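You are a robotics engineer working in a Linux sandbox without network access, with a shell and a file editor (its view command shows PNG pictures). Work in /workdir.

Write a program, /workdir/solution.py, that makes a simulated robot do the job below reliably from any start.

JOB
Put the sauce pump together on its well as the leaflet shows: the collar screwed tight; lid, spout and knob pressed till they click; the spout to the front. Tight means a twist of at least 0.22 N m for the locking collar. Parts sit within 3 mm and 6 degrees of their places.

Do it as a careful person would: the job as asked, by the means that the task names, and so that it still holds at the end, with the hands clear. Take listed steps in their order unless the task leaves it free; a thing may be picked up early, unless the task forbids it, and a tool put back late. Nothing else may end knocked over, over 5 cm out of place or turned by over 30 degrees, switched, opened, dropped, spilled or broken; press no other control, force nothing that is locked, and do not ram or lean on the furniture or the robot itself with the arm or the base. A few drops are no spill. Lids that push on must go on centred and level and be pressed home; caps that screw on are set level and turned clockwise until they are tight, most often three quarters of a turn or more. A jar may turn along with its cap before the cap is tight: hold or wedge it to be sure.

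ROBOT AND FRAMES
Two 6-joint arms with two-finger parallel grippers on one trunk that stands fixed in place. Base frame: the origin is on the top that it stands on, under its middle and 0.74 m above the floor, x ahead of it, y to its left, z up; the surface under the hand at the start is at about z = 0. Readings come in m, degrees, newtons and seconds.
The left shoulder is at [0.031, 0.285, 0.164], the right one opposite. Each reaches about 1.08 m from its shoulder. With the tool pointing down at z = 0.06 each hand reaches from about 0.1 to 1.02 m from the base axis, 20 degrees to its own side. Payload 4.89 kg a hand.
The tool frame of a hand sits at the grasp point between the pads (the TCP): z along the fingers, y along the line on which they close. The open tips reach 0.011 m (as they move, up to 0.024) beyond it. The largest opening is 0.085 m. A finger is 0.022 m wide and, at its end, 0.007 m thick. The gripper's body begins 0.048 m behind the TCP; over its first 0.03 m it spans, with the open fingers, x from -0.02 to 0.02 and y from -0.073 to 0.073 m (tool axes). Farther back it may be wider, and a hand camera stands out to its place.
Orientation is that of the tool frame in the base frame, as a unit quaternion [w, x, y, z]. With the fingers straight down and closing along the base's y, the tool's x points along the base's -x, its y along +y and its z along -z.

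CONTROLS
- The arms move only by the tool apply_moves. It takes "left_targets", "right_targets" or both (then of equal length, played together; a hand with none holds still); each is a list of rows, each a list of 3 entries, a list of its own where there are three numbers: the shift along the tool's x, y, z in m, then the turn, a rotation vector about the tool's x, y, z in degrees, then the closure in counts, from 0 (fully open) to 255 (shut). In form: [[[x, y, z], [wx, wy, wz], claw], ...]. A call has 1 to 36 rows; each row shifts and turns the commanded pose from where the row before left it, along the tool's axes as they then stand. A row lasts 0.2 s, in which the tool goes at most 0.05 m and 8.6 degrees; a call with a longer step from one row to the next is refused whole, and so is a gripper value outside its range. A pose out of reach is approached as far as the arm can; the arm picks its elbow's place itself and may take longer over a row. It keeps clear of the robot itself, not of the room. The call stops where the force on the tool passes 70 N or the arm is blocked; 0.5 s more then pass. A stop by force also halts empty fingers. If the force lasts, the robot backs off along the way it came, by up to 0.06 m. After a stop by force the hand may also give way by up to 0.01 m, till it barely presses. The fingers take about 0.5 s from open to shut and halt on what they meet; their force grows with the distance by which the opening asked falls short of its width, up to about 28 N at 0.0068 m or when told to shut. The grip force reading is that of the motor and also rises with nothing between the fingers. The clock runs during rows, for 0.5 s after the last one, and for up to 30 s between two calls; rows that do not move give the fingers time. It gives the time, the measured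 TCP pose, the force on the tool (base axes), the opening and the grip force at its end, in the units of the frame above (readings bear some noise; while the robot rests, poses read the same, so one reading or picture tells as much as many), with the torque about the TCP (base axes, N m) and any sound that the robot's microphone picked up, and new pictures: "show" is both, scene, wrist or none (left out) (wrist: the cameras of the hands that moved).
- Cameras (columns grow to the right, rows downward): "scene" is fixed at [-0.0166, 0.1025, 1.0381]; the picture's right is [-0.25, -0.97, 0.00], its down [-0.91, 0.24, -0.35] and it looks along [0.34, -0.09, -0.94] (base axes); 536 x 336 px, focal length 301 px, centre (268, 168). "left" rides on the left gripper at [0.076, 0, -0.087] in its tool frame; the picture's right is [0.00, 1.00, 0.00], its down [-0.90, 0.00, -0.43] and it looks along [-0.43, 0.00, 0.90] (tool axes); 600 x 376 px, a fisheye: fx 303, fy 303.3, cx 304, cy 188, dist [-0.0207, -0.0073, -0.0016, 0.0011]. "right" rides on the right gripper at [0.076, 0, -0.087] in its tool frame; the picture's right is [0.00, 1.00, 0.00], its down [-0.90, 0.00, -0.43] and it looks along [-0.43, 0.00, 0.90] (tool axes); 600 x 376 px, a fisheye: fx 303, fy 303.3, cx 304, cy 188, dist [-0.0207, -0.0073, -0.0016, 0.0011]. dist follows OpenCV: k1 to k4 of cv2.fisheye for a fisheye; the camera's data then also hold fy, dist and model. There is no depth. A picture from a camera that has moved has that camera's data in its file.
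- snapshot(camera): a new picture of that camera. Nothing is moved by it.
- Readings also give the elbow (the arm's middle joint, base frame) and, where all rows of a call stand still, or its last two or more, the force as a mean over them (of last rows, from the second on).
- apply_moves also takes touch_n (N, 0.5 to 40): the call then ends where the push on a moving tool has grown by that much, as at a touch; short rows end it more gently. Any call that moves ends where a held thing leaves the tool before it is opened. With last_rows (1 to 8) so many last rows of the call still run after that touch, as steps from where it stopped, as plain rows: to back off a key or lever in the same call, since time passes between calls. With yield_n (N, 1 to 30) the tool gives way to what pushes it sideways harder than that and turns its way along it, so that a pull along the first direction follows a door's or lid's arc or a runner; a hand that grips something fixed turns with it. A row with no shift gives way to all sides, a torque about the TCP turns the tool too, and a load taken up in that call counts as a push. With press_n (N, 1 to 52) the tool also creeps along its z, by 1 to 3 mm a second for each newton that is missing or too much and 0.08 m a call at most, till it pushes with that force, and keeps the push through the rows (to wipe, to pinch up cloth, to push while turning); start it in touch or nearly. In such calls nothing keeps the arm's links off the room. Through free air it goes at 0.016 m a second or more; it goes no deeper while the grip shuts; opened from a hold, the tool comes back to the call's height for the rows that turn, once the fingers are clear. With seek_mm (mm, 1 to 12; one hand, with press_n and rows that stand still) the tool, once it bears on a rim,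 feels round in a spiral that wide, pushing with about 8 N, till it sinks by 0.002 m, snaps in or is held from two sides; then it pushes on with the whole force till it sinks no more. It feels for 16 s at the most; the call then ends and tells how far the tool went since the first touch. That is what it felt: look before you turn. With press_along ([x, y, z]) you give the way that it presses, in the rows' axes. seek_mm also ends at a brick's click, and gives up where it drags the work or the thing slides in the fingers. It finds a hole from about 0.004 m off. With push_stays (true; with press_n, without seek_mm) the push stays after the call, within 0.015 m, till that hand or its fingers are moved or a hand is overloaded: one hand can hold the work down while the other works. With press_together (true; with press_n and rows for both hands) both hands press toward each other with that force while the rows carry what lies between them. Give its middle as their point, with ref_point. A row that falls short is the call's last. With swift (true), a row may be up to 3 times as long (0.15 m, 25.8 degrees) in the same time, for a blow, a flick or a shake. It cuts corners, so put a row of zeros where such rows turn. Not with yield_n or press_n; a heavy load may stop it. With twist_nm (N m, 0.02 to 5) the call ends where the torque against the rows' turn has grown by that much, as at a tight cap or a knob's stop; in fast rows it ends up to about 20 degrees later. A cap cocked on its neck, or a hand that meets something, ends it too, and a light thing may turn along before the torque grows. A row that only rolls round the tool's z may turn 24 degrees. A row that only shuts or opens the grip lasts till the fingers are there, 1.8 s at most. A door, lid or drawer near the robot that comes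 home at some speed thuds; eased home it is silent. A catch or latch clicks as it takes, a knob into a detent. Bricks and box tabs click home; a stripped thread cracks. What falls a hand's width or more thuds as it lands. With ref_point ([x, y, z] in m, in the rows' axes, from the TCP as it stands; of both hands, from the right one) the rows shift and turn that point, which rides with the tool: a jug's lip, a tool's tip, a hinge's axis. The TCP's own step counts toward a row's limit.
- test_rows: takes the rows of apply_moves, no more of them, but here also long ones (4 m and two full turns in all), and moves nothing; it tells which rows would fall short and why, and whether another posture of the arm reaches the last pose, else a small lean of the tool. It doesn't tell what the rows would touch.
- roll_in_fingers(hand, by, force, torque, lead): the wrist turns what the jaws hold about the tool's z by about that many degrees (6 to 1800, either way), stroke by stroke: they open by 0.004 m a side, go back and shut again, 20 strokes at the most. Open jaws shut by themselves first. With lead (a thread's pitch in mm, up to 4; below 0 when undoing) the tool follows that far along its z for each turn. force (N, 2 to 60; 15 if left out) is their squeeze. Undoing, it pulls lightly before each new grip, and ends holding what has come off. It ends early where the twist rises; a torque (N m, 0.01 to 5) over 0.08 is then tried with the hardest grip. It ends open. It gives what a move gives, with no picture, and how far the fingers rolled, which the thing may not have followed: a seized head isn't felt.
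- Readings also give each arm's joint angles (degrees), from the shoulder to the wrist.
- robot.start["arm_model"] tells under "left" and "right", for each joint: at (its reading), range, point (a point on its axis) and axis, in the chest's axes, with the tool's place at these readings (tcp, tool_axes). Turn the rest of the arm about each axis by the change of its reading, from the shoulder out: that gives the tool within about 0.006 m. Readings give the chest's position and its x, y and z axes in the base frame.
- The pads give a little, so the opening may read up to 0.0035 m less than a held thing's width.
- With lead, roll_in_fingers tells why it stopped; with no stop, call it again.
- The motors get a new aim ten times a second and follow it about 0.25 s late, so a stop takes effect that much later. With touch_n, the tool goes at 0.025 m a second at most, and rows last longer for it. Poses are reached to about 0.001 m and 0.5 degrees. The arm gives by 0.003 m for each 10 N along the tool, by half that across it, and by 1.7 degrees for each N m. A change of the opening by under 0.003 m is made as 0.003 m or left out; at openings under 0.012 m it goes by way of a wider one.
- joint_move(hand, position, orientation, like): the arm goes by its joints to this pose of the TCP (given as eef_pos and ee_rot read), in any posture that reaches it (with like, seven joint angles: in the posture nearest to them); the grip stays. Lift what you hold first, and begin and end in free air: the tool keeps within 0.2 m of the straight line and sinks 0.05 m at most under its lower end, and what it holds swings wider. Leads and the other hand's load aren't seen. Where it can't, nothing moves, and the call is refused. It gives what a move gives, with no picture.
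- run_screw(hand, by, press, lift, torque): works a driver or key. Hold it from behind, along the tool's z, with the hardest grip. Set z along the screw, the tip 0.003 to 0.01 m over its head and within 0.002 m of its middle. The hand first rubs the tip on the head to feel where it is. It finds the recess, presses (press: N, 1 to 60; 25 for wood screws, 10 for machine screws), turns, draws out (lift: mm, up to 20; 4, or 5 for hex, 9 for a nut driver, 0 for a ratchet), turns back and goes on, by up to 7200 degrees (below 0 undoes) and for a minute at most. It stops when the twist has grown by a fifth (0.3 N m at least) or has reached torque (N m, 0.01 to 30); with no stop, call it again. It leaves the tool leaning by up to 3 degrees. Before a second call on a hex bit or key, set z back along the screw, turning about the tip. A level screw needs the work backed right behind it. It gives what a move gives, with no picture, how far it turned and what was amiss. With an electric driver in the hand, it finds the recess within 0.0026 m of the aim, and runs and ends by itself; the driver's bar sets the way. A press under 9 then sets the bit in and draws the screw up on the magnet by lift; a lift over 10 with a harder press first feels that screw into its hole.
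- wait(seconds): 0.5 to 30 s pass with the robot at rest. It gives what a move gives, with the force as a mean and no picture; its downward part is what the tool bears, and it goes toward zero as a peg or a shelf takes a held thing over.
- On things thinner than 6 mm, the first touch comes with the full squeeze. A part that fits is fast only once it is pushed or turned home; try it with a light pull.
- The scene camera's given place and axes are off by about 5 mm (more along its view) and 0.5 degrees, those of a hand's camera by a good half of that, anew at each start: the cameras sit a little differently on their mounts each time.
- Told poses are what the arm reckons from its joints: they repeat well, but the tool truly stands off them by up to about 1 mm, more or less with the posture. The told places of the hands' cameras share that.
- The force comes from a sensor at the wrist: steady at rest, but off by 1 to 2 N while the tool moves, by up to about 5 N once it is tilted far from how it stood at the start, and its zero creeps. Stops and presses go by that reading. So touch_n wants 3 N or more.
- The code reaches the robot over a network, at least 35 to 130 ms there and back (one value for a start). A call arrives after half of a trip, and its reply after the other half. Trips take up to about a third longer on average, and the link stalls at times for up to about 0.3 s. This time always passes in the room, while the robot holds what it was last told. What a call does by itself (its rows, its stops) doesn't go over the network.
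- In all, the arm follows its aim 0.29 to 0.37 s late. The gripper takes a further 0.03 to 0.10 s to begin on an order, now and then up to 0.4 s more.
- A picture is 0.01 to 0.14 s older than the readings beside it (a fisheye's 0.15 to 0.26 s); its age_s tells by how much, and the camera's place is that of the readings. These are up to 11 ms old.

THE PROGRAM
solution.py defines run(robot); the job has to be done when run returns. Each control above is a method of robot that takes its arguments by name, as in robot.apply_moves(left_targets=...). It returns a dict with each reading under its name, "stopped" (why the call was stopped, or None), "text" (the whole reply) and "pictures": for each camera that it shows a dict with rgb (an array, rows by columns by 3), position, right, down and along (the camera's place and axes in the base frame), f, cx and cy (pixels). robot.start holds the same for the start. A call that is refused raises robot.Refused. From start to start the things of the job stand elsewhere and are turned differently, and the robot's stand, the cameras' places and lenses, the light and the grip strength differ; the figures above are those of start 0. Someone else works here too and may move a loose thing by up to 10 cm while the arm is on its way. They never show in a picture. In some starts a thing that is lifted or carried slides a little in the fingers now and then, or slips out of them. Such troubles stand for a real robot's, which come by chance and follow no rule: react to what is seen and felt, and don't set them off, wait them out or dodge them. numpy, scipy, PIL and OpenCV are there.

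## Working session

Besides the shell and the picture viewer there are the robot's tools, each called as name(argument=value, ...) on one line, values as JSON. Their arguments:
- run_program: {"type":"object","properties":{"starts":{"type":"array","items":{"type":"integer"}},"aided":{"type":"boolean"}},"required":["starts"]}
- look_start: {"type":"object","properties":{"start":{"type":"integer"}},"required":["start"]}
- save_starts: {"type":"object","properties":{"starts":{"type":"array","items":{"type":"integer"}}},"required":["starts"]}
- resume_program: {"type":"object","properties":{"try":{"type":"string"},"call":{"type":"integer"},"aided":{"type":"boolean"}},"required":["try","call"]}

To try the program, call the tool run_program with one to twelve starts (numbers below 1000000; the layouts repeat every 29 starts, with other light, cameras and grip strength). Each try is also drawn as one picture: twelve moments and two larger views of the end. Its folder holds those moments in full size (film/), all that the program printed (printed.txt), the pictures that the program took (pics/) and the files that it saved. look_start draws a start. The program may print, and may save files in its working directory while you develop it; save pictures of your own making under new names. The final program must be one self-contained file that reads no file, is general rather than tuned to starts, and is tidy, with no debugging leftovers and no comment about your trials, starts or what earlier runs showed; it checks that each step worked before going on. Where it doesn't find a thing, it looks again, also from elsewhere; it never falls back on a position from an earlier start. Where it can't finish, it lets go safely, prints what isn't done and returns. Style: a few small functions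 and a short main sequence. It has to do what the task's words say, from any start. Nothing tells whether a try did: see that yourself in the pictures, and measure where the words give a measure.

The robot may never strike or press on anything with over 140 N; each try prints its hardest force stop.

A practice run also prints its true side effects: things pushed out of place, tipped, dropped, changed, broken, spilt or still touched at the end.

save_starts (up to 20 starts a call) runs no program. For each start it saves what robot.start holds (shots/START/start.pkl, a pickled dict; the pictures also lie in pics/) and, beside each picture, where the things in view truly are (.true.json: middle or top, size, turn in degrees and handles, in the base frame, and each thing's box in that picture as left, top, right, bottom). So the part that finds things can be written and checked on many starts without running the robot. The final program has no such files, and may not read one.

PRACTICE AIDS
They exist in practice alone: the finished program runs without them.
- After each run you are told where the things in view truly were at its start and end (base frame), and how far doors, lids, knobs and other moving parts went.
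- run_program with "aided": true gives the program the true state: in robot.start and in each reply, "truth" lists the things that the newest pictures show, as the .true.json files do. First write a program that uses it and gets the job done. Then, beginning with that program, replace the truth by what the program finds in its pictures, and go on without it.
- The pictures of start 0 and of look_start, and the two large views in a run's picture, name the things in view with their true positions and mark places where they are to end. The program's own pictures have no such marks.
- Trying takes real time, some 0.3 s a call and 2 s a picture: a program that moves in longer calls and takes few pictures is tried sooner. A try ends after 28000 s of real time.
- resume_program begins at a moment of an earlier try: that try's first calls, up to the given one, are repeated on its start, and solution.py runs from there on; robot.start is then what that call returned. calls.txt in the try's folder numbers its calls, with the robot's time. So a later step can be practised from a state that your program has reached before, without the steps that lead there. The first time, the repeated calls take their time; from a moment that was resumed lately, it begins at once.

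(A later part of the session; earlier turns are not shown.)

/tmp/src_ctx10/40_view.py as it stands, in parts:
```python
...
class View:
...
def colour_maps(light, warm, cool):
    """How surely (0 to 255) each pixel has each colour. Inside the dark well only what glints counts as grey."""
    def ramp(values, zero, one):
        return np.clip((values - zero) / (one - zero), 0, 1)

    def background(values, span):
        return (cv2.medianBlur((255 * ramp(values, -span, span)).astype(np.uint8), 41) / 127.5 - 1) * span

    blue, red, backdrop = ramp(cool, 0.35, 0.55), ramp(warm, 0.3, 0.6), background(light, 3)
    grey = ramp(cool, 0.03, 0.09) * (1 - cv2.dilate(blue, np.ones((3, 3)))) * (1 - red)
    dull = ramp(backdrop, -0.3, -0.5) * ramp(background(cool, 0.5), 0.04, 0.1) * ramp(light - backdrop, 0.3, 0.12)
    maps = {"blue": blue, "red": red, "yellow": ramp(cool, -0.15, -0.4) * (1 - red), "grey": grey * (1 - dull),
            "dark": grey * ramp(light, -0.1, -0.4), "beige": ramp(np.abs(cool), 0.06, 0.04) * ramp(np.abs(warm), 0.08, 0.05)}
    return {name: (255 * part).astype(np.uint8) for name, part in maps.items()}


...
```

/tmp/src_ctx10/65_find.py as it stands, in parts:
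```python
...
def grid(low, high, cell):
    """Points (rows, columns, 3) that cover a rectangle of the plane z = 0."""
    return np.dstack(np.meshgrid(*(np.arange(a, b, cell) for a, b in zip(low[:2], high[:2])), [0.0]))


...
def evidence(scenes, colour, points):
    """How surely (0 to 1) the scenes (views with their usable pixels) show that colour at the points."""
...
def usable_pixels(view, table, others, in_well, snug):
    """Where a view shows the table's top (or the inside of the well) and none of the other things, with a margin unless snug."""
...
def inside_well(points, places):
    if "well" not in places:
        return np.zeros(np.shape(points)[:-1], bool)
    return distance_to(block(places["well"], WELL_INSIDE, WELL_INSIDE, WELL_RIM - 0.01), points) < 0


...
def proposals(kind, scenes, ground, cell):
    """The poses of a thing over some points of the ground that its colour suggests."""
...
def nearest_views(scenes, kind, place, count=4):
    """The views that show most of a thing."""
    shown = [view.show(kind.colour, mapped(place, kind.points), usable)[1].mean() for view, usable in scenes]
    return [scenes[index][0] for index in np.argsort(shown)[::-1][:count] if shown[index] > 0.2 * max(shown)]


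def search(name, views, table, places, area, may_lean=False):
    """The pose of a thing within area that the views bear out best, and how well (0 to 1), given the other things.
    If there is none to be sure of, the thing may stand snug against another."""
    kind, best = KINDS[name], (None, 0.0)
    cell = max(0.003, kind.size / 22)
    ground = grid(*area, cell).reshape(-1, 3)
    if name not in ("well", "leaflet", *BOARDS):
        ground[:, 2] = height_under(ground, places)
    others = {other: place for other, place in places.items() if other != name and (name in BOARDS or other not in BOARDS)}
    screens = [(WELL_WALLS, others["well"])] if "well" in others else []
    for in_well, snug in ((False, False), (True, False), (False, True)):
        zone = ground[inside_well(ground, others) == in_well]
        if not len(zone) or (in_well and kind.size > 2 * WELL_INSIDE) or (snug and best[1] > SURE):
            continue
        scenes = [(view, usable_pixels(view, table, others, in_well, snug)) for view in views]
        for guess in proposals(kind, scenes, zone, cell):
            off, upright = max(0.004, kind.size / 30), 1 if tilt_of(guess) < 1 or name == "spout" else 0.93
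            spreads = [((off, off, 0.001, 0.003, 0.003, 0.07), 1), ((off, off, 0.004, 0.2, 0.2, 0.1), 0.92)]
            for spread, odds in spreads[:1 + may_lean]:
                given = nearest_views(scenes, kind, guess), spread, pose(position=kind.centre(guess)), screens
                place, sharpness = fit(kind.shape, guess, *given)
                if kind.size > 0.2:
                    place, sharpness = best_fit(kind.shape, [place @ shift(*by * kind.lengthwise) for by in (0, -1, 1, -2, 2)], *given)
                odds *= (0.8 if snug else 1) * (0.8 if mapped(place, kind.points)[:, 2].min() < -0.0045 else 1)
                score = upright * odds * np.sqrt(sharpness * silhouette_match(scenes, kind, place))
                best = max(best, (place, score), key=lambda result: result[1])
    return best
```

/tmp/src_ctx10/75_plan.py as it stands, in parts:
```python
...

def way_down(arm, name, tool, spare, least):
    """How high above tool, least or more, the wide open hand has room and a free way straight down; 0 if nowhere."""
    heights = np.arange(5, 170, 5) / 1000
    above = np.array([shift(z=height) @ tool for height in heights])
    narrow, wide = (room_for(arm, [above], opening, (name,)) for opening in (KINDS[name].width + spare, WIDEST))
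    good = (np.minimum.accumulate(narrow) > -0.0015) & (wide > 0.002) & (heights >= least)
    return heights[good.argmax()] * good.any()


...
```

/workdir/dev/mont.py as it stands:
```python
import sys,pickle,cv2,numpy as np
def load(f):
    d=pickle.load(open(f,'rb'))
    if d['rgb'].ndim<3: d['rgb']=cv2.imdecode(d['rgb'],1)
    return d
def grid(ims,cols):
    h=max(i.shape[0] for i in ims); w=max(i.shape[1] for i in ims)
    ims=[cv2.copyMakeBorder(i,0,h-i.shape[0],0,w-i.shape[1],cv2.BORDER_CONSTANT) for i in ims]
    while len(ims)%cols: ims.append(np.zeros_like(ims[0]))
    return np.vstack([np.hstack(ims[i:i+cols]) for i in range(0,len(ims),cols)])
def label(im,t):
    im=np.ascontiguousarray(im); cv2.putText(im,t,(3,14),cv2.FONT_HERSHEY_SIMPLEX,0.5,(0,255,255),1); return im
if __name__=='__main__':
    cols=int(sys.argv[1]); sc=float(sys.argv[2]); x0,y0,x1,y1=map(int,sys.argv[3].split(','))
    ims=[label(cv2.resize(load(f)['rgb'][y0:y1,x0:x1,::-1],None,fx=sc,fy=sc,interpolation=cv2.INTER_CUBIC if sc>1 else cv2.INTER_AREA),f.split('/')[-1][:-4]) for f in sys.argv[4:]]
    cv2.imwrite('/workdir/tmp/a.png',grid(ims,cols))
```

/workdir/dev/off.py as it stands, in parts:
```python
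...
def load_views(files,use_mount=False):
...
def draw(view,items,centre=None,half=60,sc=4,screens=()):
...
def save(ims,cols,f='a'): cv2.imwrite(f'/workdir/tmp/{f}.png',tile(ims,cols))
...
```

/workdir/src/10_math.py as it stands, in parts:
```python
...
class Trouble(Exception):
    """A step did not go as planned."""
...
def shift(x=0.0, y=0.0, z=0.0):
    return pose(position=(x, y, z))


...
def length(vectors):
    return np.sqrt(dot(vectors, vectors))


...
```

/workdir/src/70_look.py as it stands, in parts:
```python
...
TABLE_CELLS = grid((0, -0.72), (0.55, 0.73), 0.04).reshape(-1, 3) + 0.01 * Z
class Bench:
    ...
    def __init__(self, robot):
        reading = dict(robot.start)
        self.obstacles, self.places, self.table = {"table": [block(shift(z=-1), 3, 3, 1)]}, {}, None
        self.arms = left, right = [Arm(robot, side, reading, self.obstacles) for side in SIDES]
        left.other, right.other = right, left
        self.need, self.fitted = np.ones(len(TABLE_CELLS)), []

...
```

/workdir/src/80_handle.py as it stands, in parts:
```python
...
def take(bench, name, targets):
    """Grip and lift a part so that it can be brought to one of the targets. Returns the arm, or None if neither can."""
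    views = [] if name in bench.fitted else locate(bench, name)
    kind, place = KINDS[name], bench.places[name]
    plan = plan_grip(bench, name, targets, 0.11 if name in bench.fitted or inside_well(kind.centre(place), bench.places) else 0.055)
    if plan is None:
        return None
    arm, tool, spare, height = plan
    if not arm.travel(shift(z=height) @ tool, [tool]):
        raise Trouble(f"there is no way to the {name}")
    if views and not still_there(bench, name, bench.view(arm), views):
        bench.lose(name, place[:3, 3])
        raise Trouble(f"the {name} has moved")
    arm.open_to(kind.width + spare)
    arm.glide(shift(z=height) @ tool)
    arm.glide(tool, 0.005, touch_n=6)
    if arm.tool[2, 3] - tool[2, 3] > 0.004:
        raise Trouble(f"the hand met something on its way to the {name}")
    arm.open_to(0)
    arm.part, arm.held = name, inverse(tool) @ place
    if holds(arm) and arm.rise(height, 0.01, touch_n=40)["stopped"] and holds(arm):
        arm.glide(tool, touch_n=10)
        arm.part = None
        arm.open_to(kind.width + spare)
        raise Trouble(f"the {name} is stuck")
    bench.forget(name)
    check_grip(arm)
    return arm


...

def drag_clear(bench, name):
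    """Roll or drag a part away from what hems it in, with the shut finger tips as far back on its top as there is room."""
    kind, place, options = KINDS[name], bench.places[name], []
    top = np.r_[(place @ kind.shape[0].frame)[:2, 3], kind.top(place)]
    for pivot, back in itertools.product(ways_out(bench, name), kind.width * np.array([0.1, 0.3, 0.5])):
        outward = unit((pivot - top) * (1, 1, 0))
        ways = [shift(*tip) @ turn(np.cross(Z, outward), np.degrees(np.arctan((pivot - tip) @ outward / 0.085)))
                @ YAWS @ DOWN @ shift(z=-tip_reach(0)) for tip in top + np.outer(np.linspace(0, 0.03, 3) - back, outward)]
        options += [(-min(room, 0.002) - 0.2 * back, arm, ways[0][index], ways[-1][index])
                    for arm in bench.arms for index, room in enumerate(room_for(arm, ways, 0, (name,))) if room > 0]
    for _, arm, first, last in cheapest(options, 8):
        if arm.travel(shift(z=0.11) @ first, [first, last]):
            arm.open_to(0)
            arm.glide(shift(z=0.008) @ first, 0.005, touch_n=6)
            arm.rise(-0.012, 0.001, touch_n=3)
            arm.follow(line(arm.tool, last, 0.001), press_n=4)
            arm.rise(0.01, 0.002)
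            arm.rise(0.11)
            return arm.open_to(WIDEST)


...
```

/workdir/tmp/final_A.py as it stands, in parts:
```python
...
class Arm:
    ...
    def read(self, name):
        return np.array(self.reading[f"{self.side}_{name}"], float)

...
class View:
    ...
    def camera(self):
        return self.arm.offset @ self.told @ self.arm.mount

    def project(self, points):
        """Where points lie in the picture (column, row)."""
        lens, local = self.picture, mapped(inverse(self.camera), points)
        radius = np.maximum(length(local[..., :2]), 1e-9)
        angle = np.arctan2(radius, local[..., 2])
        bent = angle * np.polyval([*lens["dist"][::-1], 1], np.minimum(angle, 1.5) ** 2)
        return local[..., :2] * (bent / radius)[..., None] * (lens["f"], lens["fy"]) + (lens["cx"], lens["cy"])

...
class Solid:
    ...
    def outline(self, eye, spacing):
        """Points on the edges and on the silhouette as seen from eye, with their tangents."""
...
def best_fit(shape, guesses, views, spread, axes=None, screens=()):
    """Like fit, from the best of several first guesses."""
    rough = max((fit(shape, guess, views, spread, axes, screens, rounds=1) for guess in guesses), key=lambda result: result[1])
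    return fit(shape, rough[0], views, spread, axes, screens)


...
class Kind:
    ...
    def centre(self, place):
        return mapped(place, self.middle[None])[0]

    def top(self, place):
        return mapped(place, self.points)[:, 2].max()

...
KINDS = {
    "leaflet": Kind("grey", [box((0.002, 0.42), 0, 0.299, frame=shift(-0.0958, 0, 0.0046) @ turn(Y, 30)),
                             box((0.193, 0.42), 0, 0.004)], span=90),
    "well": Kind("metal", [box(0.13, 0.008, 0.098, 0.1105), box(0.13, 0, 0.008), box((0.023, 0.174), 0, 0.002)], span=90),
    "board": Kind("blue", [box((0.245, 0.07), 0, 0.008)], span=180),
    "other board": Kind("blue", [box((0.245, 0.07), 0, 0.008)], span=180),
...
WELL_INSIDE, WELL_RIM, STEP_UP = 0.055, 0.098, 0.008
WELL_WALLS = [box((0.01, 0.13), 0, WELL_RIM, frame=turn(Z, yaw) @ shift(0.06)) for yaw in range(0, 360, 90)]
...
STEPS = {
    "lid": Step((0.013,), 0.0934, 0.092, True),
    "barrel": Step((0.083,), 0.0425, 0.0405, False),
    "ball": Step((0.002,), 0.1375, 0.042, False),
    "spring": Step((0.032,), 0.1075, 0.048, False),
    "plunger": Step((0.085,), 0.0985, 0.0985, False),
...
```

run_program(starts=[159,160,161,162,163,164,166,170], aided=true)

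```text
start 159: the program ran to its end; ended at 881 s after 257 calls; force stops 0; side effects: none; picture: runs/050_start159/film.png
truly, at the start (base frame, m): pump barrel middle [0.084, 0.206, 0.048], turned 106.0 degrees; valve ball middle [0.162, 0.088, 0.008], turned -4.0 degrees; pump spring middle [0.432, 0.194, 0.025], turned -151.0 degrees; pump plunger middle [0.356, 0.358, 0.061], turned -97.0 degrees; portion ring middle [0.45, -0.008, 0.008], turned -2.0 degrees; well lid middle [0.392, -0.184, 0.017], turned 75.0 degrees; locking collar middle [0.254, -0.072, 0.018], turned 140.0 degrees; spout head middle [0.385, -0.376, 0.01], turned 131.0 degrees; pump knob middle [0.07, -0.085, 0.013], turned -25.0 degrees; leaflet middle [0.602, -0.03, 0.133], turned -86.0 degrees; drying board middle [0.344, 0.269, 0.012], turned -97.0 degrees
truly, at the end (base frame, m): pump barrel middle [0.084, 0.206, 0.048], turned 106.0 degrees; valve ball middle [0.162, 0.088, 0.008], turned -4.0 degrees; pump spring middle [0.432, 0.194, 0.025], turned -151.0 degrees; pump plunger middle [0.356, 0.358, 0.061], turned -97.0 degrees; portion ring middle [0.45, -0.008, 0.008], turned -2.0 degrees; well lid middle [0.392, -0.184, 0.017], turned 75.0 degrees; locking collar middle [0.317, 0.057, 0.021], turned 75.0 degrees; pump knob middle [0.44, 0.563, 0.013], turned -84.0 degrees; drying board middle [0.344, 0.269, 0.012], turned -97.0 degrees
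put collar 0.008 0.008 from 0.029
T#130 the collar was not found
collar seen None call 130
  then None call 130
put knob 0.028 0.005 from 0.045
T#232 the collar was not found
knob seen (array([25.,  6., 21.]), 0) call 232
  then [440. 561.  12.] call 253

start 160: the program ran to its end; ended at 2641 s after 920 calls; force stops 0; side effects: none; picture: runs/050_start160/film.png
truly, at the start (base frame, m): pump barrel middle [0.428, 0.119, 0.048], turned -32.0 degrees; valve ball middle [0.357, 0.381, 0.008], turned 12.0 degrees; pump spring middle [0.391, 0.185, 0.025], turned 71.0 degrees; pump plunger middle [0.221, 0.419, 0.061], turned -101.0 degrees; portion ring middle [0.082, -0.202, 0.012], turned 122.0 degrees; well lid middle [0.343, -0.116, 0.017], turned 92.0 degrees; locking collar middle [0.306, -0.309, 0.013], turned 152.0 degrees; spout head middle [0.443, -0.359, 0.01], turned -162.0 degrees; pump knob middle [0.442, 0.008, 0.013], turned -123.0 degrees; leaflet middle [0.624, 0.058, 0.133], turned -90.0 degrees
truly, at the end (base frame, m): pump barrel middle [0.399, 0.239, 0.048], turned 59.0 degrees; valve ball middle [0.357, 0.381, 0.008], turned 12.0 degrees; pump spring middle [0.303, 0.044, 0.02], turned -120.0 degrees; pump plunger middle [0.221, 0.419, 0.061], turned -101.0 degrees; portion ring middle [0.082, -0.202, 0.012], turned 122.0 degrees; well lid middle [0.343, -0.116, 0.017], turned 92.0 degrees; locking collar middle [0.306, -0.309, 0.013], turned 152.0 degrees; spout head middle [0.443, -0.359, 0.01], turned -162.0 degrees; pump knob middle [0.442, 0.008, 0.013], turned -123.0 degrees; drying board middle [0.204, 0.331, 0.012], turned -101.0 degrees
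put spring 0.02 0.01 from 0.025
spring seen (array([-3., 25., 19.]), 90) call 90
T#106 the spring is not in the right hand
Trying again: the spring is not in the right hand.
T#135 neither hand can take the spring
Trying again: neither hand can take the spring.
T#178 neither hand can take the spring
Trying again: neither hand can take the spring.
T#244 the spring was not found
Trying again: the spring was not found.
T#310 the spring was not found
Trying again: the spring was not found.
T#372 the spring was not found
Trying again: the spring was not found.
T#453 the spring was not found
FAILED spring the spring was not found
put barrel 0.025 -0.015 from 0.009
barrel seen (array([ 26., -16.,  56.]), 0) call 519
T#571 neither hand can take the spring
Trying again: neither hand can take the spring.
T#635 the spring was not found
Trying again: the spring was not found.
T#665 neither hand can take the spring
Trying again: neither hand can take the spring.
T#727 the spring was not found
Trying again: the spring was not found.
T#789 the spring was not found
Trying again: the spring was not found.
T#851 the spring was not found
Trying again: the spring was not found.
T#916 the spring was not found
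FAILED barrel the spring was not found

start 161: the program ran to its end; ended at 933 s after 267 calls; force stops 0; side effects: none; picture: runs/050_start161/film.png
truly, at the start (base frame, m): pump barrel middle [0.006, -0.084, 0.048], turned 180.0 degrees; valve ball middle [0.286, 0.102, 0.008], turned 169.0 degrees; pump spring middle [0.28, -0.065, 0.025], turned 94.0 degrees; pump plunger middle [0.188, 0.134, 0.061], turned -92.0 degrees; portion ring middle [0.062, -0.24, 0.008], turned -93.0 degrees; well lid middle [0.34, -0.415, 0.017], turned 171.0 degrees; locking collar middle [0.118, -0.239, 0.013], turned 93.0 degrees; spout head middle [0.322, -0.602, 0.01], turned -172.0 degrees; pump knob middle [0.139, -0.685, 0.013], turned 37.0 degrees; leaflet middle [0.548, -0.252, 0.133], turned -90.0 degrees
truly, at the end (base frame, m): pump barrel middle [0.006, -0.084, 0.048], turned 180.0 degrees; portion ring middle [0.062, -0.24, 0.008], turned -93.0 degrees; well lid middle [0.34, -0.415, 0.017], turned 171.0 degrees; locking collar middle [0.275, -0.188, 0.021], turned 89.0 degrees; spout head middle [0.322, -0.602, 0.01], turned -172.0 degrees; pump knob middle [0.44, 0.201, 0.013], turned -107.0 degrees; drying board middle [0.203, -0.46, 0.011], turned -90.0 degrees
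put knob 0.005 -0.008 from 0.033
knob seen (array([30., 15., 28.]), 96) call 100
T#118 neither hand can take the knob
Trying again: neither hand can take the knob.
T#136 neither hand can take the knob
Trying again: neither hand can take the knob.
  then [440. 200.  12.] call 159
put collar 0.024 0.01 from 0.049
T#263 the collar was not found
collar seen None call 263
  then None call 263

start 162: the program ran to its end; ended at 797 s after 256 calls; force stops 0; side effects: none; picture: runs/050_start162/film.png
truly, at the start (base frame, m): pump barrel middle [0.382, 0.347, 0.048], turned -130.0 degrees; valve ball middle [0.195, 0.305, 0.008], turned -160.0 degrees; pump spring middle [0.282, 0.524, 0.025], turned 54.0 degrees; pump plunger middle [0.253, 0.454, 0.061], turned -95.0 degrees; portion ring middle [0.184, 0.149, 0.008], turned 86.0 degrees; well lid middle [0.419, -0.06, 0.017], turned -92.0 degrees; locking collar middle [0.342, -0.224, 0.013], turned -71.0 degrees; spout head middle [0.091, -0.111, 0.01], turned 117.0 degrees; pump knob middle [0.429, 0.063, 0.013], turned 121.0 degrees; leaflet middle [0.579, 0.247, 0.133], turned -92.0 degrees; drying board middle [0.253, -0.11, 0.011], turned -90.0 degrees
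truly, at the end (base frame, m): pump barrel middle [0.382, 0.347, 0.048], turned -130.0 degrees; valve ball middle [0.195, 0.305, 0.008], turned -160.0 degrees; pump spring middle [0.401, 0.56, 0.025], turned -26.0 degrees; pump plunger middle [0.253, 0.454, 0.061], turned -95.0 degrees; portion ring middle [0.343, 0.16, 0.016], turned 123.0 degrees; well lid middle [0.419, -0.06, 0.017], turned -92.0 degrees; locking collar middle [0.342, -0.224, 0.013], turned -71.0 degrees; spout head middle [0.091, -0.111, 0.01], turned 117.0 degrees; pump knob middle [0.429, 0.063, 0.013], turned 121.0 degrees; leaflet middle [0.579, 0.247, 0.133], turned -92.0 degrees; drying board middle [0.246, 0.365, 0.012], turned -95.0 degrees; drying board middle [0.253, -0.11, 0.011], turned -90.0 degrees
put spring 0.04 -0.02 from 0.025
spring seen (array([ 39., -20.,  32.]), 0) call 88
  then [400. 560.  25.] call 106
put ring 0.035 0.01 from 0.053
ring seen (array([34., 10., 15.]), 0) call 161
T#171 the hand met something on its way to the ring
Trying again: the hand met something on its way to the ring.
T#183 the hand met something on its way to the ring
Trying again: the hand met something on its way to the ring.
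T#197 the hand met something on its way to the ring
Trying again: the hand met something on its way to the ring.
T#210 the hand met something on its way to the ring
Trying again: the hand met something on its way to the ring.
T#223 the hand met something on its way to the ring
Trying again: the hand met something on its way to the ring.
T#236 the hand met something on its way to the ring
Trying again: the hand met something on its way to the ring.
T#250 the hand met something on its way to the ring
FAILED ring the hand met something on its way to the ring

start 163: the program ran to its end; ended at 881 s after 260 calls; force stops 0; side effects: none; picture: runs/050_start163/film.png
truly, at the start (base frame, m): pump barrel middle [0.352, 0.202, 0.048], turned -118.0 degrees; valve ball middle [0.337, 0.442, 0.008], turned 175.0 degrees; pump spring middle [0.133, 0.045, 0.025], turned -162.0 degrees; pump plunger middle [0.257, 0.408, 0.061], turned -88.0 degrees; portion ring middle [0.084, -0.063, 0.008], turned 111.0 degrees; well lid middle [0.392, -0.11, 0.017], turned -80.0 degrees; locking collar middle [0.166, -0.21, 0.013], turned 82.0 degrees; spout head middle [0.291, -0.37, 0.01], turned -109.0 degrees; pump knob middle [0.375, -0.288, 0.013], turned -73.0 degrees; leaflet middle [0.608, -0.084, 0.133], turned -86.0 degrees; drying board middle [0.253, -0.21, 0.011], turned -90.0 degrees
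truly, at the end (base frame, m): valve ball middle [0.337, 0.442, 0.008], turned 175.0 degrees; pump spring middle [0.133, 0.045, 0.025], turned -162.0 degrees; pump plunger middle [0.257, 0.408, 0.061], turned -89.0 degrees; locking collar middle [0.312, 0.06, 0.021], turned -155.0 degrees; spout head middle [0.291, -0.37, 0.01], turned -109.0 degrees; pump knob middle [0.44, 0.562, 0.013], turned 19.0 degrees; drying board middle [0.261, 0.318, 0.012], turned -88.0 degrees
Trying again: the collar is not in the right hand.
put collar 0.008 0.008 from 0.049
T#139 the collar was not found
collar seen None call 139
  then None call 139
put knob 0.028 0.005 from 0.049
T#234 the collar was not found
knob seen (array([28.,  3., 21.]), 0) call 234
  then [440. 560.  14.] call 256

start 164: the program ran to its end; ended at 671 s after 196 calls; force stops 0; side effects: none; picture: runs/050_start164/film.png
truly, at the start (base frame, m): pump barrel middle [0.126, 0.046, 0.048], turned -16.0 degrees; valve ball middle [0.203, -0.049, 0.008], turned -159.0 degrees; pump spring middle [0.444, 0.167, 0.025], turned -46.0 degrees; pump plunger middle [0.214, 0.321, 0.061], turned -118.0 degrees; portion ring middle [0.053, -0.147, 0.008], turned 18.0 degrees; well lid middle [0.468, -0.179, 0.017], turned 91.0 degrees; locking collar middle [0.433, 0.003, 0.013], turned 32.0 degrees; spout head middle [0.362, -0.336, 0.01], turned -58.0 degrees; pump knob middle [0.187, -0.209, 0.019], turned 76.0 degrees; leaflet middle [0.61, 0.134, 0.133], turned -92.0 degrees; drying board middle [0.253, -0.21, 0.011], turned -90.0 degrees
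truly, at the end (base frame, m): pump barrel middle [0.4, 0.279, 0.048], turned 15.0 degrees; valve ball middle [0.203, -0.049, 0.008], turned -159.0 degrees; pump spring middle [0.4, 0.44, 0.025], turned 15.0 degrees; pump plunger middle [0.214, 0.321, 0.061], turned -118.0 degrees; portion ring middle [0.053, -0.147, 0.008], turned 18.0 degrees; well lid middle [0.468, -0.179, 0.017], turned 91.0 degrees; locking collar middle [0.433, 0.003, 0.013], turned 32.0 degrees; spout head middle [0.362, -0.336, 0.01], turned -58.0 degrees; pump knob middle [0.187, -0.209, 0.019], turned 76.0 degrees; leaflet middle [0.61, 0.134, 0.133], turned -92.0 degrees; drying board middle [0.173, 0.241, 0.012], turned -118.0 degrees; drying board middle [0.253, -0.21, 0.011], turned -90.0 degrees
put spring 0.02 0.01 from 0.025
spring seen (array([20., 10., 33.]), 0) call 96
  then [400. 440.  25.] call 113
put barrel 0.025 -0.015 from 0.009
barrel seen (array([ 25., -13.,  57.]), 0) call 169
  then [400. 280.  48.] call 192

start 166: the program ran to its end; ended at 740 s after 213 calls; force stops 0; side effects: none; picture: runs/050_start166/film.png
truly, at the start (base frame, m): pump barrel middle [0.333, 0.165, 0.048], turned -57.0 degrees; valve ball middle [0.449, -0.008, 0.008], turned 97.0 degrees; pump spring middle [0.442, 0.173, 0.025], turned 106.0 degrees; pump plunger middle [0.191, 0.324, 0.061], turned -105.0 degrees; portion ring middle [0.294, -0.168, 0.013], turned -102.0 degrees; well lid middle [0.407, -0.255, 0.017], turned -77.0 degrees; locking collar middle [0.113, -0.242, 0.013], turned -114.0 degrees; spout head middle [0.303, -0.451, 0.01], turned 136.0 degrees; pump knob middle [0.189, -0.09, 0.013], turned -167.0 degrees; leaflet middle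 [0.608, 0.0, 0.133], turned -87.0 degrees; drying board middle [0.253, -0.26, 0.011], turned -90.0 degrees
truly, at the end (base frame, m): pump barrel middle [0.333, 0.165, 0.048], turned -57.0 degrees; valve ball middle [0.449, -0.008, 0.008], turned 97.0 degrees; pump spring middle [0.442, 0.173, 0.025], turned 106.0 degrees; pump plunger middle [0.191, 0.324, 0.061], turned -105.0 degrees; portion ring middle [0.294, -0.168, 0.013], turned -102.0 degrees; well lid middle [0.407, -0.255, 0.017], turned -77.0 degrees; locking collar middle [0.331, 0.01, 0.021], turned -117.0 degrees; spout head middle [0.303, -0.451, 0.01], turned 136.0 degrees; pump knob middle [0.401, 0.319, 0.013], turned -47.0 degrees; drying board middle [0.253, -0.26, 0.011], turned -90.0 degrees; drying board middle [0.168, 0.237, 0.012], turned -105.0 degrees; leaflet middle [0.608, 0.0, 0.133], turned -87.0 degrees
put knob 0.005 -0.008 from 0.045
knob seen (array([ 3.,  1., 21.]), 0) call 88
  then [400. 320.  12.] call 109
put collar 0.024 0.01 from 0.049
T#209 the collar was not found
collar seen None call 209
  then None call 209

start 170: the program ran to its end; ended at 1869 s after 629 calls; force stops 2, the hardest at 70 N; side effects: none; picture: runs/050_start170/film.png
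truly, at the start (base frame, m): pump barrel middle [0.342, 0.242, 0.048], turned 162.0 degrees; valve ball middle [0.357, 0.048, 0.008], turned -51.0 degrees; pump spring middle [0.381, 0.42, 0.011], turned -10.0 degrees; pump plunger middle [0.336, 0.524, 0.061], turned -100.0 degrees; portion ring middle [0.319, 0.149, 0.016], turned -46.0 degrees; well lid middle [0.425, -0.145, 0.017], turned -121.0 degrees; locking collar middle [0.213, 0.064, 0.013], turned 111.0 degrees; spout head middle [0.108, 0.053, 0.01], turned 64.0 degrees; pump knob middle [0.05, -0.185, 0.013], turned 117.0 degrees; leaflet middle [0.555, 0.227, 0.133], turned -91.0 degrees; drying board middle [0.253, -0.11, 0.011], turned -90.0 degrees; drying board middle [0.32, 0.436, 0.012], turned -100.0 degrees
truly, at the end (base frame, m): pump barrel middle [0.342, 0.242, 0.048], turned 162.0 degrees; valve ball middle [0.357, 0.048, 0.008], turned -51.0 degrees; pump spring middle [0.32, 0.152, 0.02], turned 11.0 degrees; pump plunger middle [0.336, 0.524, 0.061], turned -100.0 degrees; portion ring middle [0.351, 0.192, 0.021], turned -88.0 degrees; well lid middle [0.425, -0.145, 0.017], turned -121.0 degrees; locking collar middle [0.213, 0.064, 0.013], turned 111.0 degrees; spout head middle [0.108, 0.053, 0.01], turned 64.0 degrees; pump knob middle [0.05, -0.185, 0.013], turned 117.0 degrees; leaflet middle [0.555, 0.227, 0.133], turned -91.0 degrees; drying board middle [0.253, -0.11, 0.011], turned -90.0 degrees; drying board middle [0.32, 0.436, 0.012], turned -100.0 degrees
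put spring 0.04 -0.02 from 0.077
spring seen (array([33., 12., 19.]), 90) call 110
T#134 neither hand can take the spring
Trying again: neither hand can take the spring.
T#182 neither hand can take the spring
Trying again: neither hand can take the spring.
T#285 neither hand can take the spring
Trying again: neither hand can take the spring.
T#317 neither hand can take the spring
Trying again: neither hand can take the spring.
T#335 neither hand can take the spring
Trying again: neither hand can take the spring.
T#404 the spring was not found
Trying again: the spring was not found.
T#422 neither hand can take the spring
FAILED spring neither hand can take the spring
put ring 0.035 0.01 from 0.053
ring seen (array([43., 41., 20.]), 90) call 477
T#494 neither hand can take the spring
Trying again: neither hand can take the spring.
T#523 neither hand can take the spring
Trying again: neither hand can take the spring.
T#541 neither hand can take the spring
Trying again: neither hand can take the spring.
T#559 neither hand can take the spring
Trying again: neither hand can take the spring.
T#583 neither hand can take the spring
Trying again: neither hand can take the spring.
T#607 neither hand can take the spring
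Trying again: neither hand can take the spring.
T#625 neither hand can take the spring
FAILED ring neither hand can take the spring
```

```bash
cd /workdir && grep -n "plan ring\|TROUBLE\|search ring" runs/050_start162/log.txt | cut -c1-200 | sed -n 1,14p; grep -B3 "TROUBLE" runs/050_start162/log.txt | grep "touch" | cut -c1-170 | head -4; ls runs/050_start159 | grep pkl | sed -n 18,62p | tr '\n' ' '; cat dev/t56.py; cat dev/t42.py
```

```text
134:  681 search ring 2 0.75 [184.2 149.6   9. ] t0.0 y-1 TRUE [184. 149.   8.] t0 y86.0 foot 0.0
135:  682 plan ring ('left', 'hand tilt', 0, 'held', '[ 0.   0.  26.1] t180.0 y150', (0.016, np.float64(0.055)))
201:  975 search ring 2 0.75 [343.4 158.8  15.7] t0.0 y-1 TRUE [343. 160.  16.] t0 y123.0 foot 0.008
202:  980 plan ring ('left', 'hand tilt', 24, 'held', '[-7.5  1.6 34.7] t156.0 y41', (0.008, np.float64(0.11)))
209:  994 TROUBLE move_aside the hand met something on its way to the ring
218: 1012 search ring 2 0.74 [343.3 159.3  15.9] t0.0 y-1 TRUE [343. 160.  16.] t0 y123.0 foot 0.008
219: 1017 plan ring ('right', 'hand tilt', 24, 'held', '[-7.8  1.2 34.7] t155.8 y41', (0.008, np.float64(0.11)))
227: 1031 TROUBLE move_aside the hand met something on its way to the ring
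238: 1055 search ring 2 0.74 [343.  159.3  16.3] t0.0 y-1 TRUE [343. 160.  16.] t0 y123.0 foot 0.008
239: 1065 plan ring ('right', 'hand tilt', 23, 'held', '[-6.8  0.7 34.7] t156.6 y41', (0.008, np.float64(0.11)))
247: 1078 TROUBLE move_aside the hand met something on its way to the ring
258: 1100 search ring 2 0.75 [343.4 158.7  15.8] t0.0 y-1 TRUE [343. 160.  16.] t0 y123.0 foot 0.008
259: 1103 plan ring ('left', 'hand tilt', 24, 'held', '[-8.1  2.  34.6] t156.1 y40', (0.008, np.float64(0.11)))
266: 1117 TROUBLE move_aside the hand met something on its way to the ring
  994   #171 l {'left_': 24, 'touch': 6} c 154 tcp [334.9 158.1 115.1] F [0.2 0.7 0. ] Tz 0.01 o 33.6 q6 -107.7 | stopped in row 10 (left hand): the force on the tool cha
 1031   #183 r {'right': 25, 'touch': 6} c 154 tcp [334.8 159.3 115. ] F [-1.1 -0.3  1.4] Tz 0.02 o 34.0 q6 -162.9 | stopped in row 10 (right hand): the force on the tool
 1078   #197 r {'right': 24, 'touch': 6} c 154 tcp [335.2 158.8 115.3] F [-0.8  0.4  0.8] Tz -0.02 o 34.0 q6 -163.3 | stopped in row 10 (right hand): the force on the too
 1117   #210 l {'left_': 24, 'touch': 6} c 154 tcp [335.  159.5 115.1] F [-1.6  0.7  0.8] Tz 0.01 o 33.2 q6 -108.7 | stopped in row 10 (left hand): the force on the tool 
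v017_survey.pkl v018_survey.pkl v019_see_collar.pkl v020_see_collar.pkl v021_survey.pkl v022_survey.pkl v023_survey.pkl v024_survey.pkl v025_survey.pkl v026_survey.pkl v027_survey.pkl v028_survey.pkl v029_survey.pkl v030_survey.pkl v031_survey.pkl v032_survey.pkl v033_survey.pkl v034_survey.pkl v035_survey.pkl v036_survey.pkl v037_survey.pkl v038_survey.pkl v039_survey.pkl v040_see_collar.pkl v041_see_collar.pkl v042_see_collar.pkl v043_see_collar.pkl v044_see_collar.pkl v045_see_collar.pkl v046_see_collar.pkl v047_see_collar.pkl v048_see_collar.pkl v049_see_collar.pkl v050_see_collar.pkl v051_see_collar.pkl v052_see_collar.pkl v053_see_collar.pkl v054_see_collar.pkl v055_see_collar.pkl v056_see_collar.pkl v057_see_collar.pkl v058_see_knob.pkl v059_see_knob.pkl v060_survey.pkl v061_survey.pkl exec(open('/workdir/dev/off.py').read())
run=sys.argv[1]; c=np.array(eval(sys.argv[2])); fs=[glob.glob(f'/workdir/runs/{run}/v{int(n):03d}_*')[0] for n in sys.argv[3:]]
V=load_views(fs,True)
save([draw(v,[],c,110,2) for v in V],3)
exec(open('/workdir/dev/off.py').read())
d=sys.argv[1]; name=sys.argv[2]
for ids in sys.argv[3:]:
    fs=[glob.glob(f'/workdir/runs/{d}/v{int(i):03d}_*.pkl')[0] for i in ids.split(',')]
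    V=load_views(fs,True); T=run_truth('/workdir/runs/'+d); c=np.array(T[name]['centre']); D=V[0].d
    t=time.time(); p,s=search(name,V,D['table'],D['places'],(c-.028,c+.028),True); print(ids,c,None if p is None else KINDS[name].centre(p),s,time.time()-t)
```

```bash
cd /workdir && cat > dev/t73.py <<'EOF'
exec(open('/workdir/dev/off.py').read())
ims=[]
for run,c,ids in (('050_start159',(.316,.058,.03),(27,28,29,31,32)),('050_start166',(.331,.01,.03),None),('050_start161',(.275,-.188,.03),None)):
    fs=sorted(glob.glob(f'/workdir/runs/{run}/v*_survey.pkl'))
    fs=[f for f in fs if 22<int(f.split('/v')[-1][:3])<41] if ids else fs[-19:]
    V=load_views(fs,True); c=np.array(c)
    V=sorted(V,key=lambda v:length((v.camera[:3,3]-c)[:2])/(v.camera[2,3]))[:3]
    for v in V:
        im=draw(v,[],c,70,2); p=v.project(c[None])[0]
        m=np.dstack([cv2.getRectSubPix(v.colours[k],(140,140),tuple(map(float,p))) for k in ('grey','dark','dark')])
        ims+= [im,cv2.resize(m,(280,280))]
save(ims,6)
EOF
python3 dev/t73.py
```

```text
(no output)
```

View /workdir/tmp/a.png

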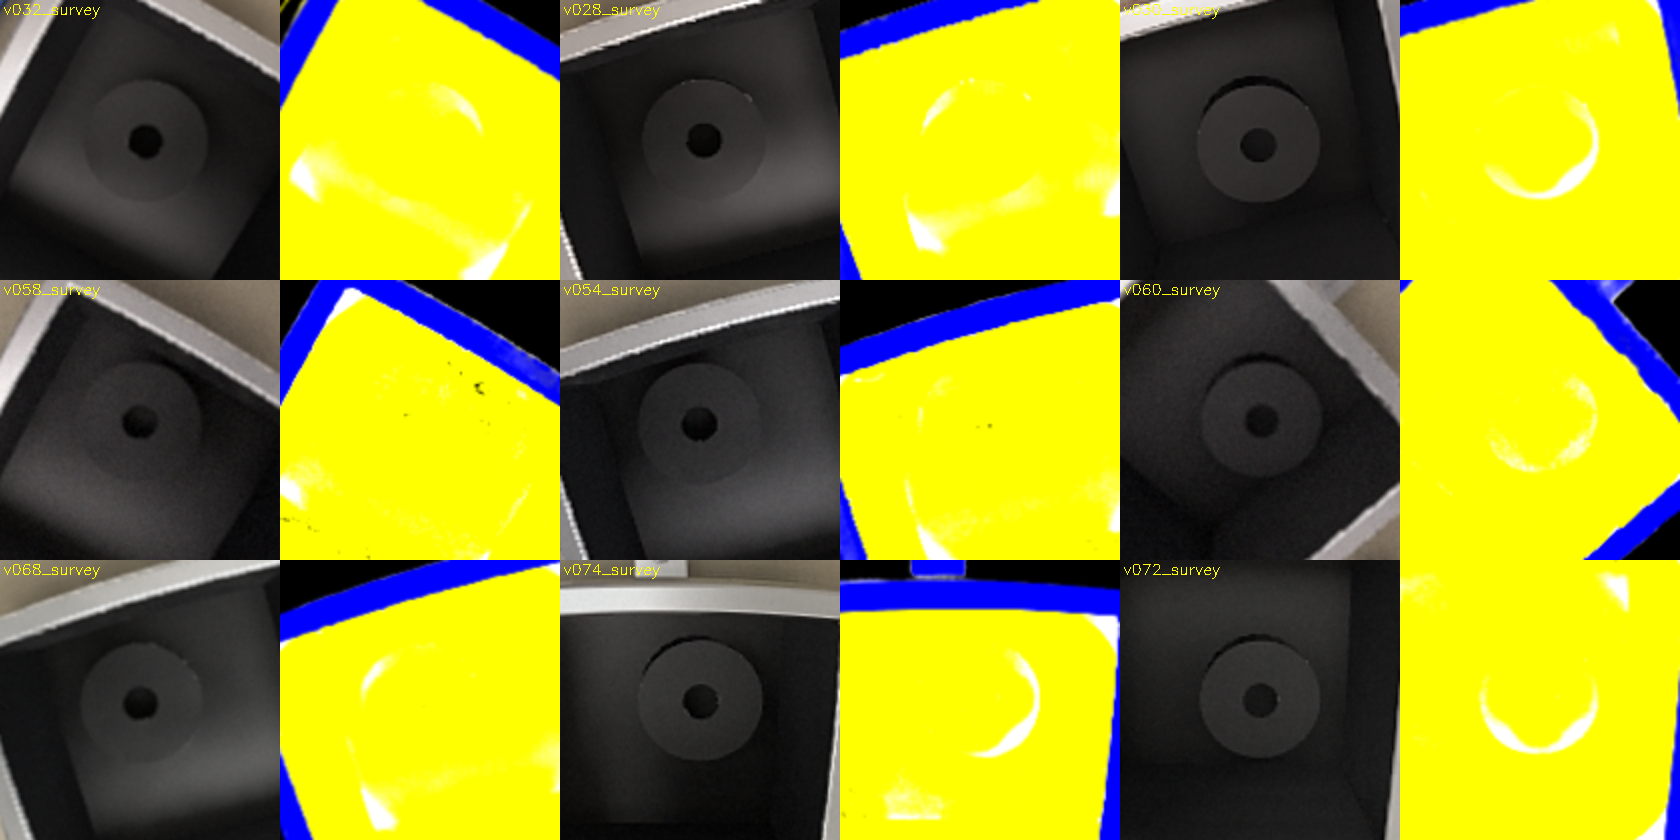

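```bash
cd /workdir && python3 - <<'EOF'
def sub(f,a,b,n=1):
    s=open(f).read(); assert s.count(a)==n,(f,a,s.count(a)); open(f,'w').write(s.replace(a,b))
sub('src/65_find.py','''def search(name''','''def search_outline(kind, scenes, well):
    """A dark thing in the dark well shows only by its outline. Returns its pose, and how sharply that shows."""
    guesses = [well @ shift(x, y, STEP_UP) for x, y in itertools.product(np.linspace(-0.027, 0.027, 7), repeat=2)]
    views = nearest_views(scenes, kind, guesses[len(guesses) // 2])
    return best_fit(kind.shape, guesses, views, (0.004, 0.004, 0.001, 0.003, 0.003, 0.003), well, [(WELL_WALLS, well)])


def search(name''')
sub('src/65_find.py','''        for guess in proposals(kind, scenes, zone, cell):
''','''        if in_well and kind.colour == "dark":
            best = max(best, search_outline(kind, scenes, others["well"]), key=lambda result: result[1])
            continue
        for guess in proposals(kind, scenes, zone, cell):
''')
sub('src/75_plan.py','''def way_down(arm, name, tool, spare, least):
    """How high above tool, least or more, the wide open hand has room and a free way straight down; 0 if nowhere."""''','''def way_down(arm, name, tool, spare, least, margin):
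    """How high above tool, least or more, the wide open hand has room and a way straight down with that margin; 0 if nowhere."""''')
sub('src/75_plan.py','(narrow) > -0.0015)','(narrow) > margin - 0.0015)')
sub('src/75_plan.py','way_down(arm, name, tool, spare, least)\n','way_down(arm, name, tool, spare, least, bench.margins[name])\n')
sub('src/70_look.py','self.need, self.fitted = np.ones(len(TABLE_CELLS)), []','self.need, self.fitted, self.margins = np.ones(len(TABLE_CELLS)), [], dict.fromkeys(STEPS, 0.0)')
sub('src/80_handle.py','''        raise Trouble(f"the hand met something on''','''        bench.margins[name] += 0.002
        raise Trouble(f"the hand met something on''')
sub('src/80_handle.py','''    drag_clear(bench, name)
''','''    drag_clear(bench, name)
    bench.margins[name] = 0.0
''')
EOF
cat > dev/t74.py <<'EOF'
exec(open('/workdir/dev/off.py').read())
for run in sys.argv[1:]:
    fs=sorted(glob.glob(f'/workdir/runs/{run}/v*_survey.pkl')); ids=[int(f.split('/v')[-1][:3]) for f in fs]
    groups=[[]]
    for f,i,p in zip(fs,ids,[0]+ids):
        if i!=p+1: groups.append([])
        groups[-1].append(f)
    for g in groups[:3]:
        if len(g)<12: continue
        V=load_views(g[-12:],True); D=V[-1].d; well=D['places']['well']
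        for v in V: v.arm.mount,v.arm.offset=[(w.d['mount'],w.d['offset']) for w in V if w.arm is v.arm][-1]
        tr=[o['centre'] for v in V for o in v.d['truth'] or [] if 'collar' in o['name']]
        t=time.time(); sc=[(v,usable_pixels(v,D['table'],{'well':well},True,False)) for v in V]
        p,s=search_outline(KINDS['collar'],sc,well); t=time.time()-t
        near=nearest_views(sc,KINDS['collar'],well@shift(z=.008))
        p2,s2=search_outline(KINDS['collar'],[x for x in sc if x[0] in near[:2]],well)
        print(run,len(near),(KINDS['collar'].centre(p)*1000).round(),round(s,2),(KINDS['collar'].centre(p2)*1000).round(),round(s2,2),'true',tr[-1:],f'{t:.1f}s',flush=True)
EOF
(python3 dev/t74.py 050_start159 050_start161 050_start163 050_start166 > tmp/o1.txt 2>&1 &); python3 dev/t74.py 050_start160 050_start162 050_start164 050_start170; sleep 3; cat tmp/o1.txt
```

```text
050_start160 4 [284.  23.  18.] 0.11 [285.  23.  18.] 0.13 true [[0.306, -0.309, 0.013]] 3.1s
050_start160 4 [275.  76.  19.] 0.12 [281.  77.  19.] 0.17 true [[0.306, -0.309, 0.013]] 2.2s
050_start160 4 [333.  24.  19.] 0.18 [282.  76.  19.] 0.2 true [[0.306, -0.309, 0.013]] 2.4s
050_start162 4 [342. 137.  19.] 0.12 [284. 181.  19.] 0.1 true [[0.342, -0.224, 0.013]] 2.0s
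050_start162 4 [338. 119.  23.] 0.15 [339. 118.  22.] 0.14 true [[0.342, -0.224, 0.013]] 2.7s
050_start162 4 [341. 173.  20.] 0.2 [344. 143.  19.] 0.19 true [[0.342, -0.224, 0.013]] 3.0s
050_start164 4 [286.  23.  21.] 0.1 [280.  79.  21.] 0.08 true [[0.433, 0.003, 0.013]] 3.0s
050_start164 4 [344.  50.  23.] 0.16 [326.  75.  23.] 0.19 true [[0.433, 0.003, 0.013]] 2.2s
050_start164 4 [337.  13.  22.] 0.16 [345.  49.  23.] 0.23 true [[0.433, 0.003, 0.013]] 3.0s
050_start170 4 [329. 157.  19.] 0.17 [331. 151.  20.] 0.2 true [[0.213, 0.064, 0.013]] 2.1s
050_start170 4 [326. 197.  19.] 0.12 [329. 200.  20.] 0.14 true [[0.213, 0.064, 0.013]] 2.3s
050_start170 4 [342. 159.  23.] 0.18 [327. 175.  22.] 0.2 true [[0.213, 0.064, 0.013]] 1.4s
050_start159 4 [282.  22.  22.] 0.08 [281.  21.  22.] 0.08 true [[0.254, -0.072, 0.018]] 3.4s
050_start159 4 [316.  57.  21.] 0.34 [316.  57.  22.] 0.35 true [[0.317, 0.057, 0.021]] 3.1s
050_start159 4 [316.  57.  20.] 0.25 [315.  57.  21.] 0.27 true [[0.317, 0.057, 0.021]] 3.0s
050_start161 4 [ 286. -226.   19.] 0.09 [ 285. -226.   20.] 0.12 true [[0.118, -0.239, 0.013]] 2.5s
050_start161 4 [ 296. -176.   18.] 0.26 [ 292. -176.   19.] 0.24 true [[0.118, -0.239, 0.013]] 2.4s
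050_start161 4 [ 274. -188.   19.] 0.37 [ 274. -188.   20.] 0.42 true [[0.275, -0.188, 0.021]] 2.8s
050_start163 4 [275.  75.  14.] 0.09 [278.  79.  14.] 0.12 true [[0.166, -0.21, 0.013]] 2.7s
050_start163 4 [313.  60.  18.] 0.25 [312.  60.  18.] 0.28 true [[0.312, 0.06, 0.021]] 2.3s
050_start166 4 [276. -35.  18.] 0.08 [280. -32.  18.] 0.07 true [[0.113, -0.242, 0.013]] 3.1s
050_start166 4 [303.  -1.  20.] 0.25 [311.  12.  20.] 0.28 true [[0.113, -0.242, 0.013]] 3.0s
050_start166 4 [329.  11.  21.] 0.3 [329.  10.  22.] 0.35 true [[0.331, 0.01, 0.021]] 2.8s
```

```bash
cd /workdir && python3 - <<'EOF'
def sub(f,a,b,n=1):
    s=open(f).read(); assert s.count(a)==n,(f,a,s.count(a)); open(f,'w').write(s.replace(a,b))
s=open('src/65_find.py').read(); a=s.index('def search_outline'); b=s.index('def search(name')
s=s[:a]+'''def search_bore(kind, scenes, ground, screens):
    """A dark thing in the dark well shows only by its outline and its black bore. Returns its pose, and how sure that is."""
    def blackness(feet):
        bore = grid((-0.004, -0.004), (0.005, 0.005), 0.004).reshape(-1, 3) + kind.top(np.eye(4)) * Z
        return evidence(scenes, "black", (feet[:, None] + bore).reshape(-1, 3)).reshape(len(feet), -1).mean(-1)

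    guesses = [shift(*foot) for foot in ground[np.argsort(-blackness(ground))[:8]]]
    views, spread = nearest_views(scenes, kind, guesses[0]), (0.004, 0.004, 0.001, 0.003, 0.003, 0.003)
    place, sharpness = best_fit(kind.shape, guesses, views, spread, None, screens)
    return place, np.sqrt(sharpness * blackness(place[None, :3, 3])[0])


'''+s[b:]
s=s.replace('search_outline(kind, scenes, others["well"])','search_bore(kind, scenes, zone, screens)')
open('src/65_find.py','w').write(s)
sub('src/40_view.py','''"beige": ramp(np.abs(cool), 0.06, 0.04) * ramp(np.abs(warm), 0.08, 0.05)}''','''"beige": ramp(np.abs(cool), 0.06, 0.04) * ramp(np.abs(warm), 0.08, 0.05),
            "black": ramp(light - backdrop, -0.15, -0.35) * ramp(backdrop, -0.3, -0.5)}''')
s=open('dev/t74.py').read()
s=s.replace("p,s=search_outline(KINDS['collar'],sc,well)","zone=grid(well[:3,3]-.06,well[:3,3]+.06,.003).reshape(-1,3)+.008*Z; zone=zone[inside_well(zone,{'well':well})]; p,s=search_bore(KINDS['collar'],sc,zone,[(WELL_WALLS,well)])")
s=s.replace("search_outline(KINDS['collar'],[x for x in sc if x[0] in near[:2]],well)","search_bore(KINDS['collar'],[x for x in sc if x[0] in near[:2]],zone,[(WELL_WALLS,well)])")
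open('dev/t74.py','w').write(s)
EOF
(python3 dev/t74.py 050_start159 050_start161 050_start163 050_start166 > tmp/o1.txt 2>&1 &); python3 dev/t74.py 050_start160 050_start162 050_start164 050_start170; sleep 3; cat tmp/o1.txt
```

```text
050_start160 4 [261.   2.  20.] 0.19 [266.  11.  21.] 0.22 true [[0.306, -0.309, 0.013]] 0.5s
050_start160 4 [267.  94.  20.] 0.2 [268. 102.  21.] 0.3 true [[0.306, -0.309, 0.013]] 0.6s
050_start160 4 [349.  46.  20.] 0.24 [266.   1.  20.] 0.25 true [[0.306, -0.309, 0.013]] 0.4s
050_start162 4 [251. 209.  20.] 0.22 [268. 202.  21.] 0.28 true [[0.342, -0.224, 0.013]] 0.2s
050_start162 4 [270. 196.  20.] 0.25 [365. 125.  21.] 0.13 true [[0.342, -0.224, 0.013]] 0.1s
050_start162 4 [352. 168.  21.] 0.19 [269. 205.  21.] 0.2 true [[0.342, -0.224, 0.013]] 0.3s
050_start164 4 [351.   3.  21.] 0.15 [268. 102.  21.] 0.17 true [[0.433, 0.003, 0.013]] 0.2s
050_start164 4 [344.  60.  21.] 0.16 [327.  75.  20.] 0.06 true [[0.433, 0.003, 0.013]] 0.4s
050_start164 4 [361.  45.  20.] 0.28 [333.   1.  20.] 0.34 true [[0.433, 0.003, 0.013]] 0.3s
050_start170 4 [333. 154.  21.] 0.07 [321. 135.  21.] 0.02 true [[0.213, 0.064, 0.013]] 0.3s
050_start170 4 [358. 170.  21.] 0.19 [358. 157.  20.] 0.21 true [[0.213, 0.064, 0.013]] 0.6s
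050_start170 4 [341. 176.  20.] 0.24 [358. 169.  21.] 0.0 true [[0.213, 0.064, 0.013]] 0.2s
050_start159 4 [337.  -6.  20.] 0.13 [269.  98.  21.] 0.14 true [[0.254, -0.072, 0.018]] 0.6s
050_start159 4 [317.  57.  20.] 0.58 [316.  57.  21.] 0.57 true [[0.317, 0.057, 0.021]] 0.4s
050_start159 4 [316.  57.  19.] 0.33 [355. -10.  21.] 0.23 true [[0.317, 0.057, 0.021]] 0.3s
050_start161 4 [ 198. -151.   21.] 0.08 [ 214. -239.   20.] 0.08 true [[0.118, -0.239, 0.013]] 0.2s
050_start161 4 [ 296. -177.   21.] 0.11 [ 297. -176.   21.] 0.25 true [[0.118, -0.239, 0.013]] 0.3s
050_start161 4 [ 274. -187.   21.] 0.55 [ 274. -188.   20.] 0.62 true [[0.275, -0.188, 0.021]] 0.4s
050_start163 4 [358.  -1.  20.] 0.2 [269.  -3.  20.] 0.2 true [[0.166, -0.21, 0.013]] 0.4s
050_start163 4 [313.  60.  20.] 0.49 [312.  60.  19.] 0.49 true [[0.312, 0.06, 0.021]] 0.5s
050_start166 4 [265.  46.  21.] 0.19 [266. -43.  20.] 0.26 true [[0.113, -0.242, 0.013]] 0.3s
050_start166 4 [280.  36.  21.] 0.06 [260. -39.  20.] 0.19 true [[0.113, -0.242, 0.013]] 0.2s
050_start166 4 [330.  11.  20.] 0.52 [329.  10.  21.] 0.56 true [[0.331, 0.01, 0.021]] 0.6s
```

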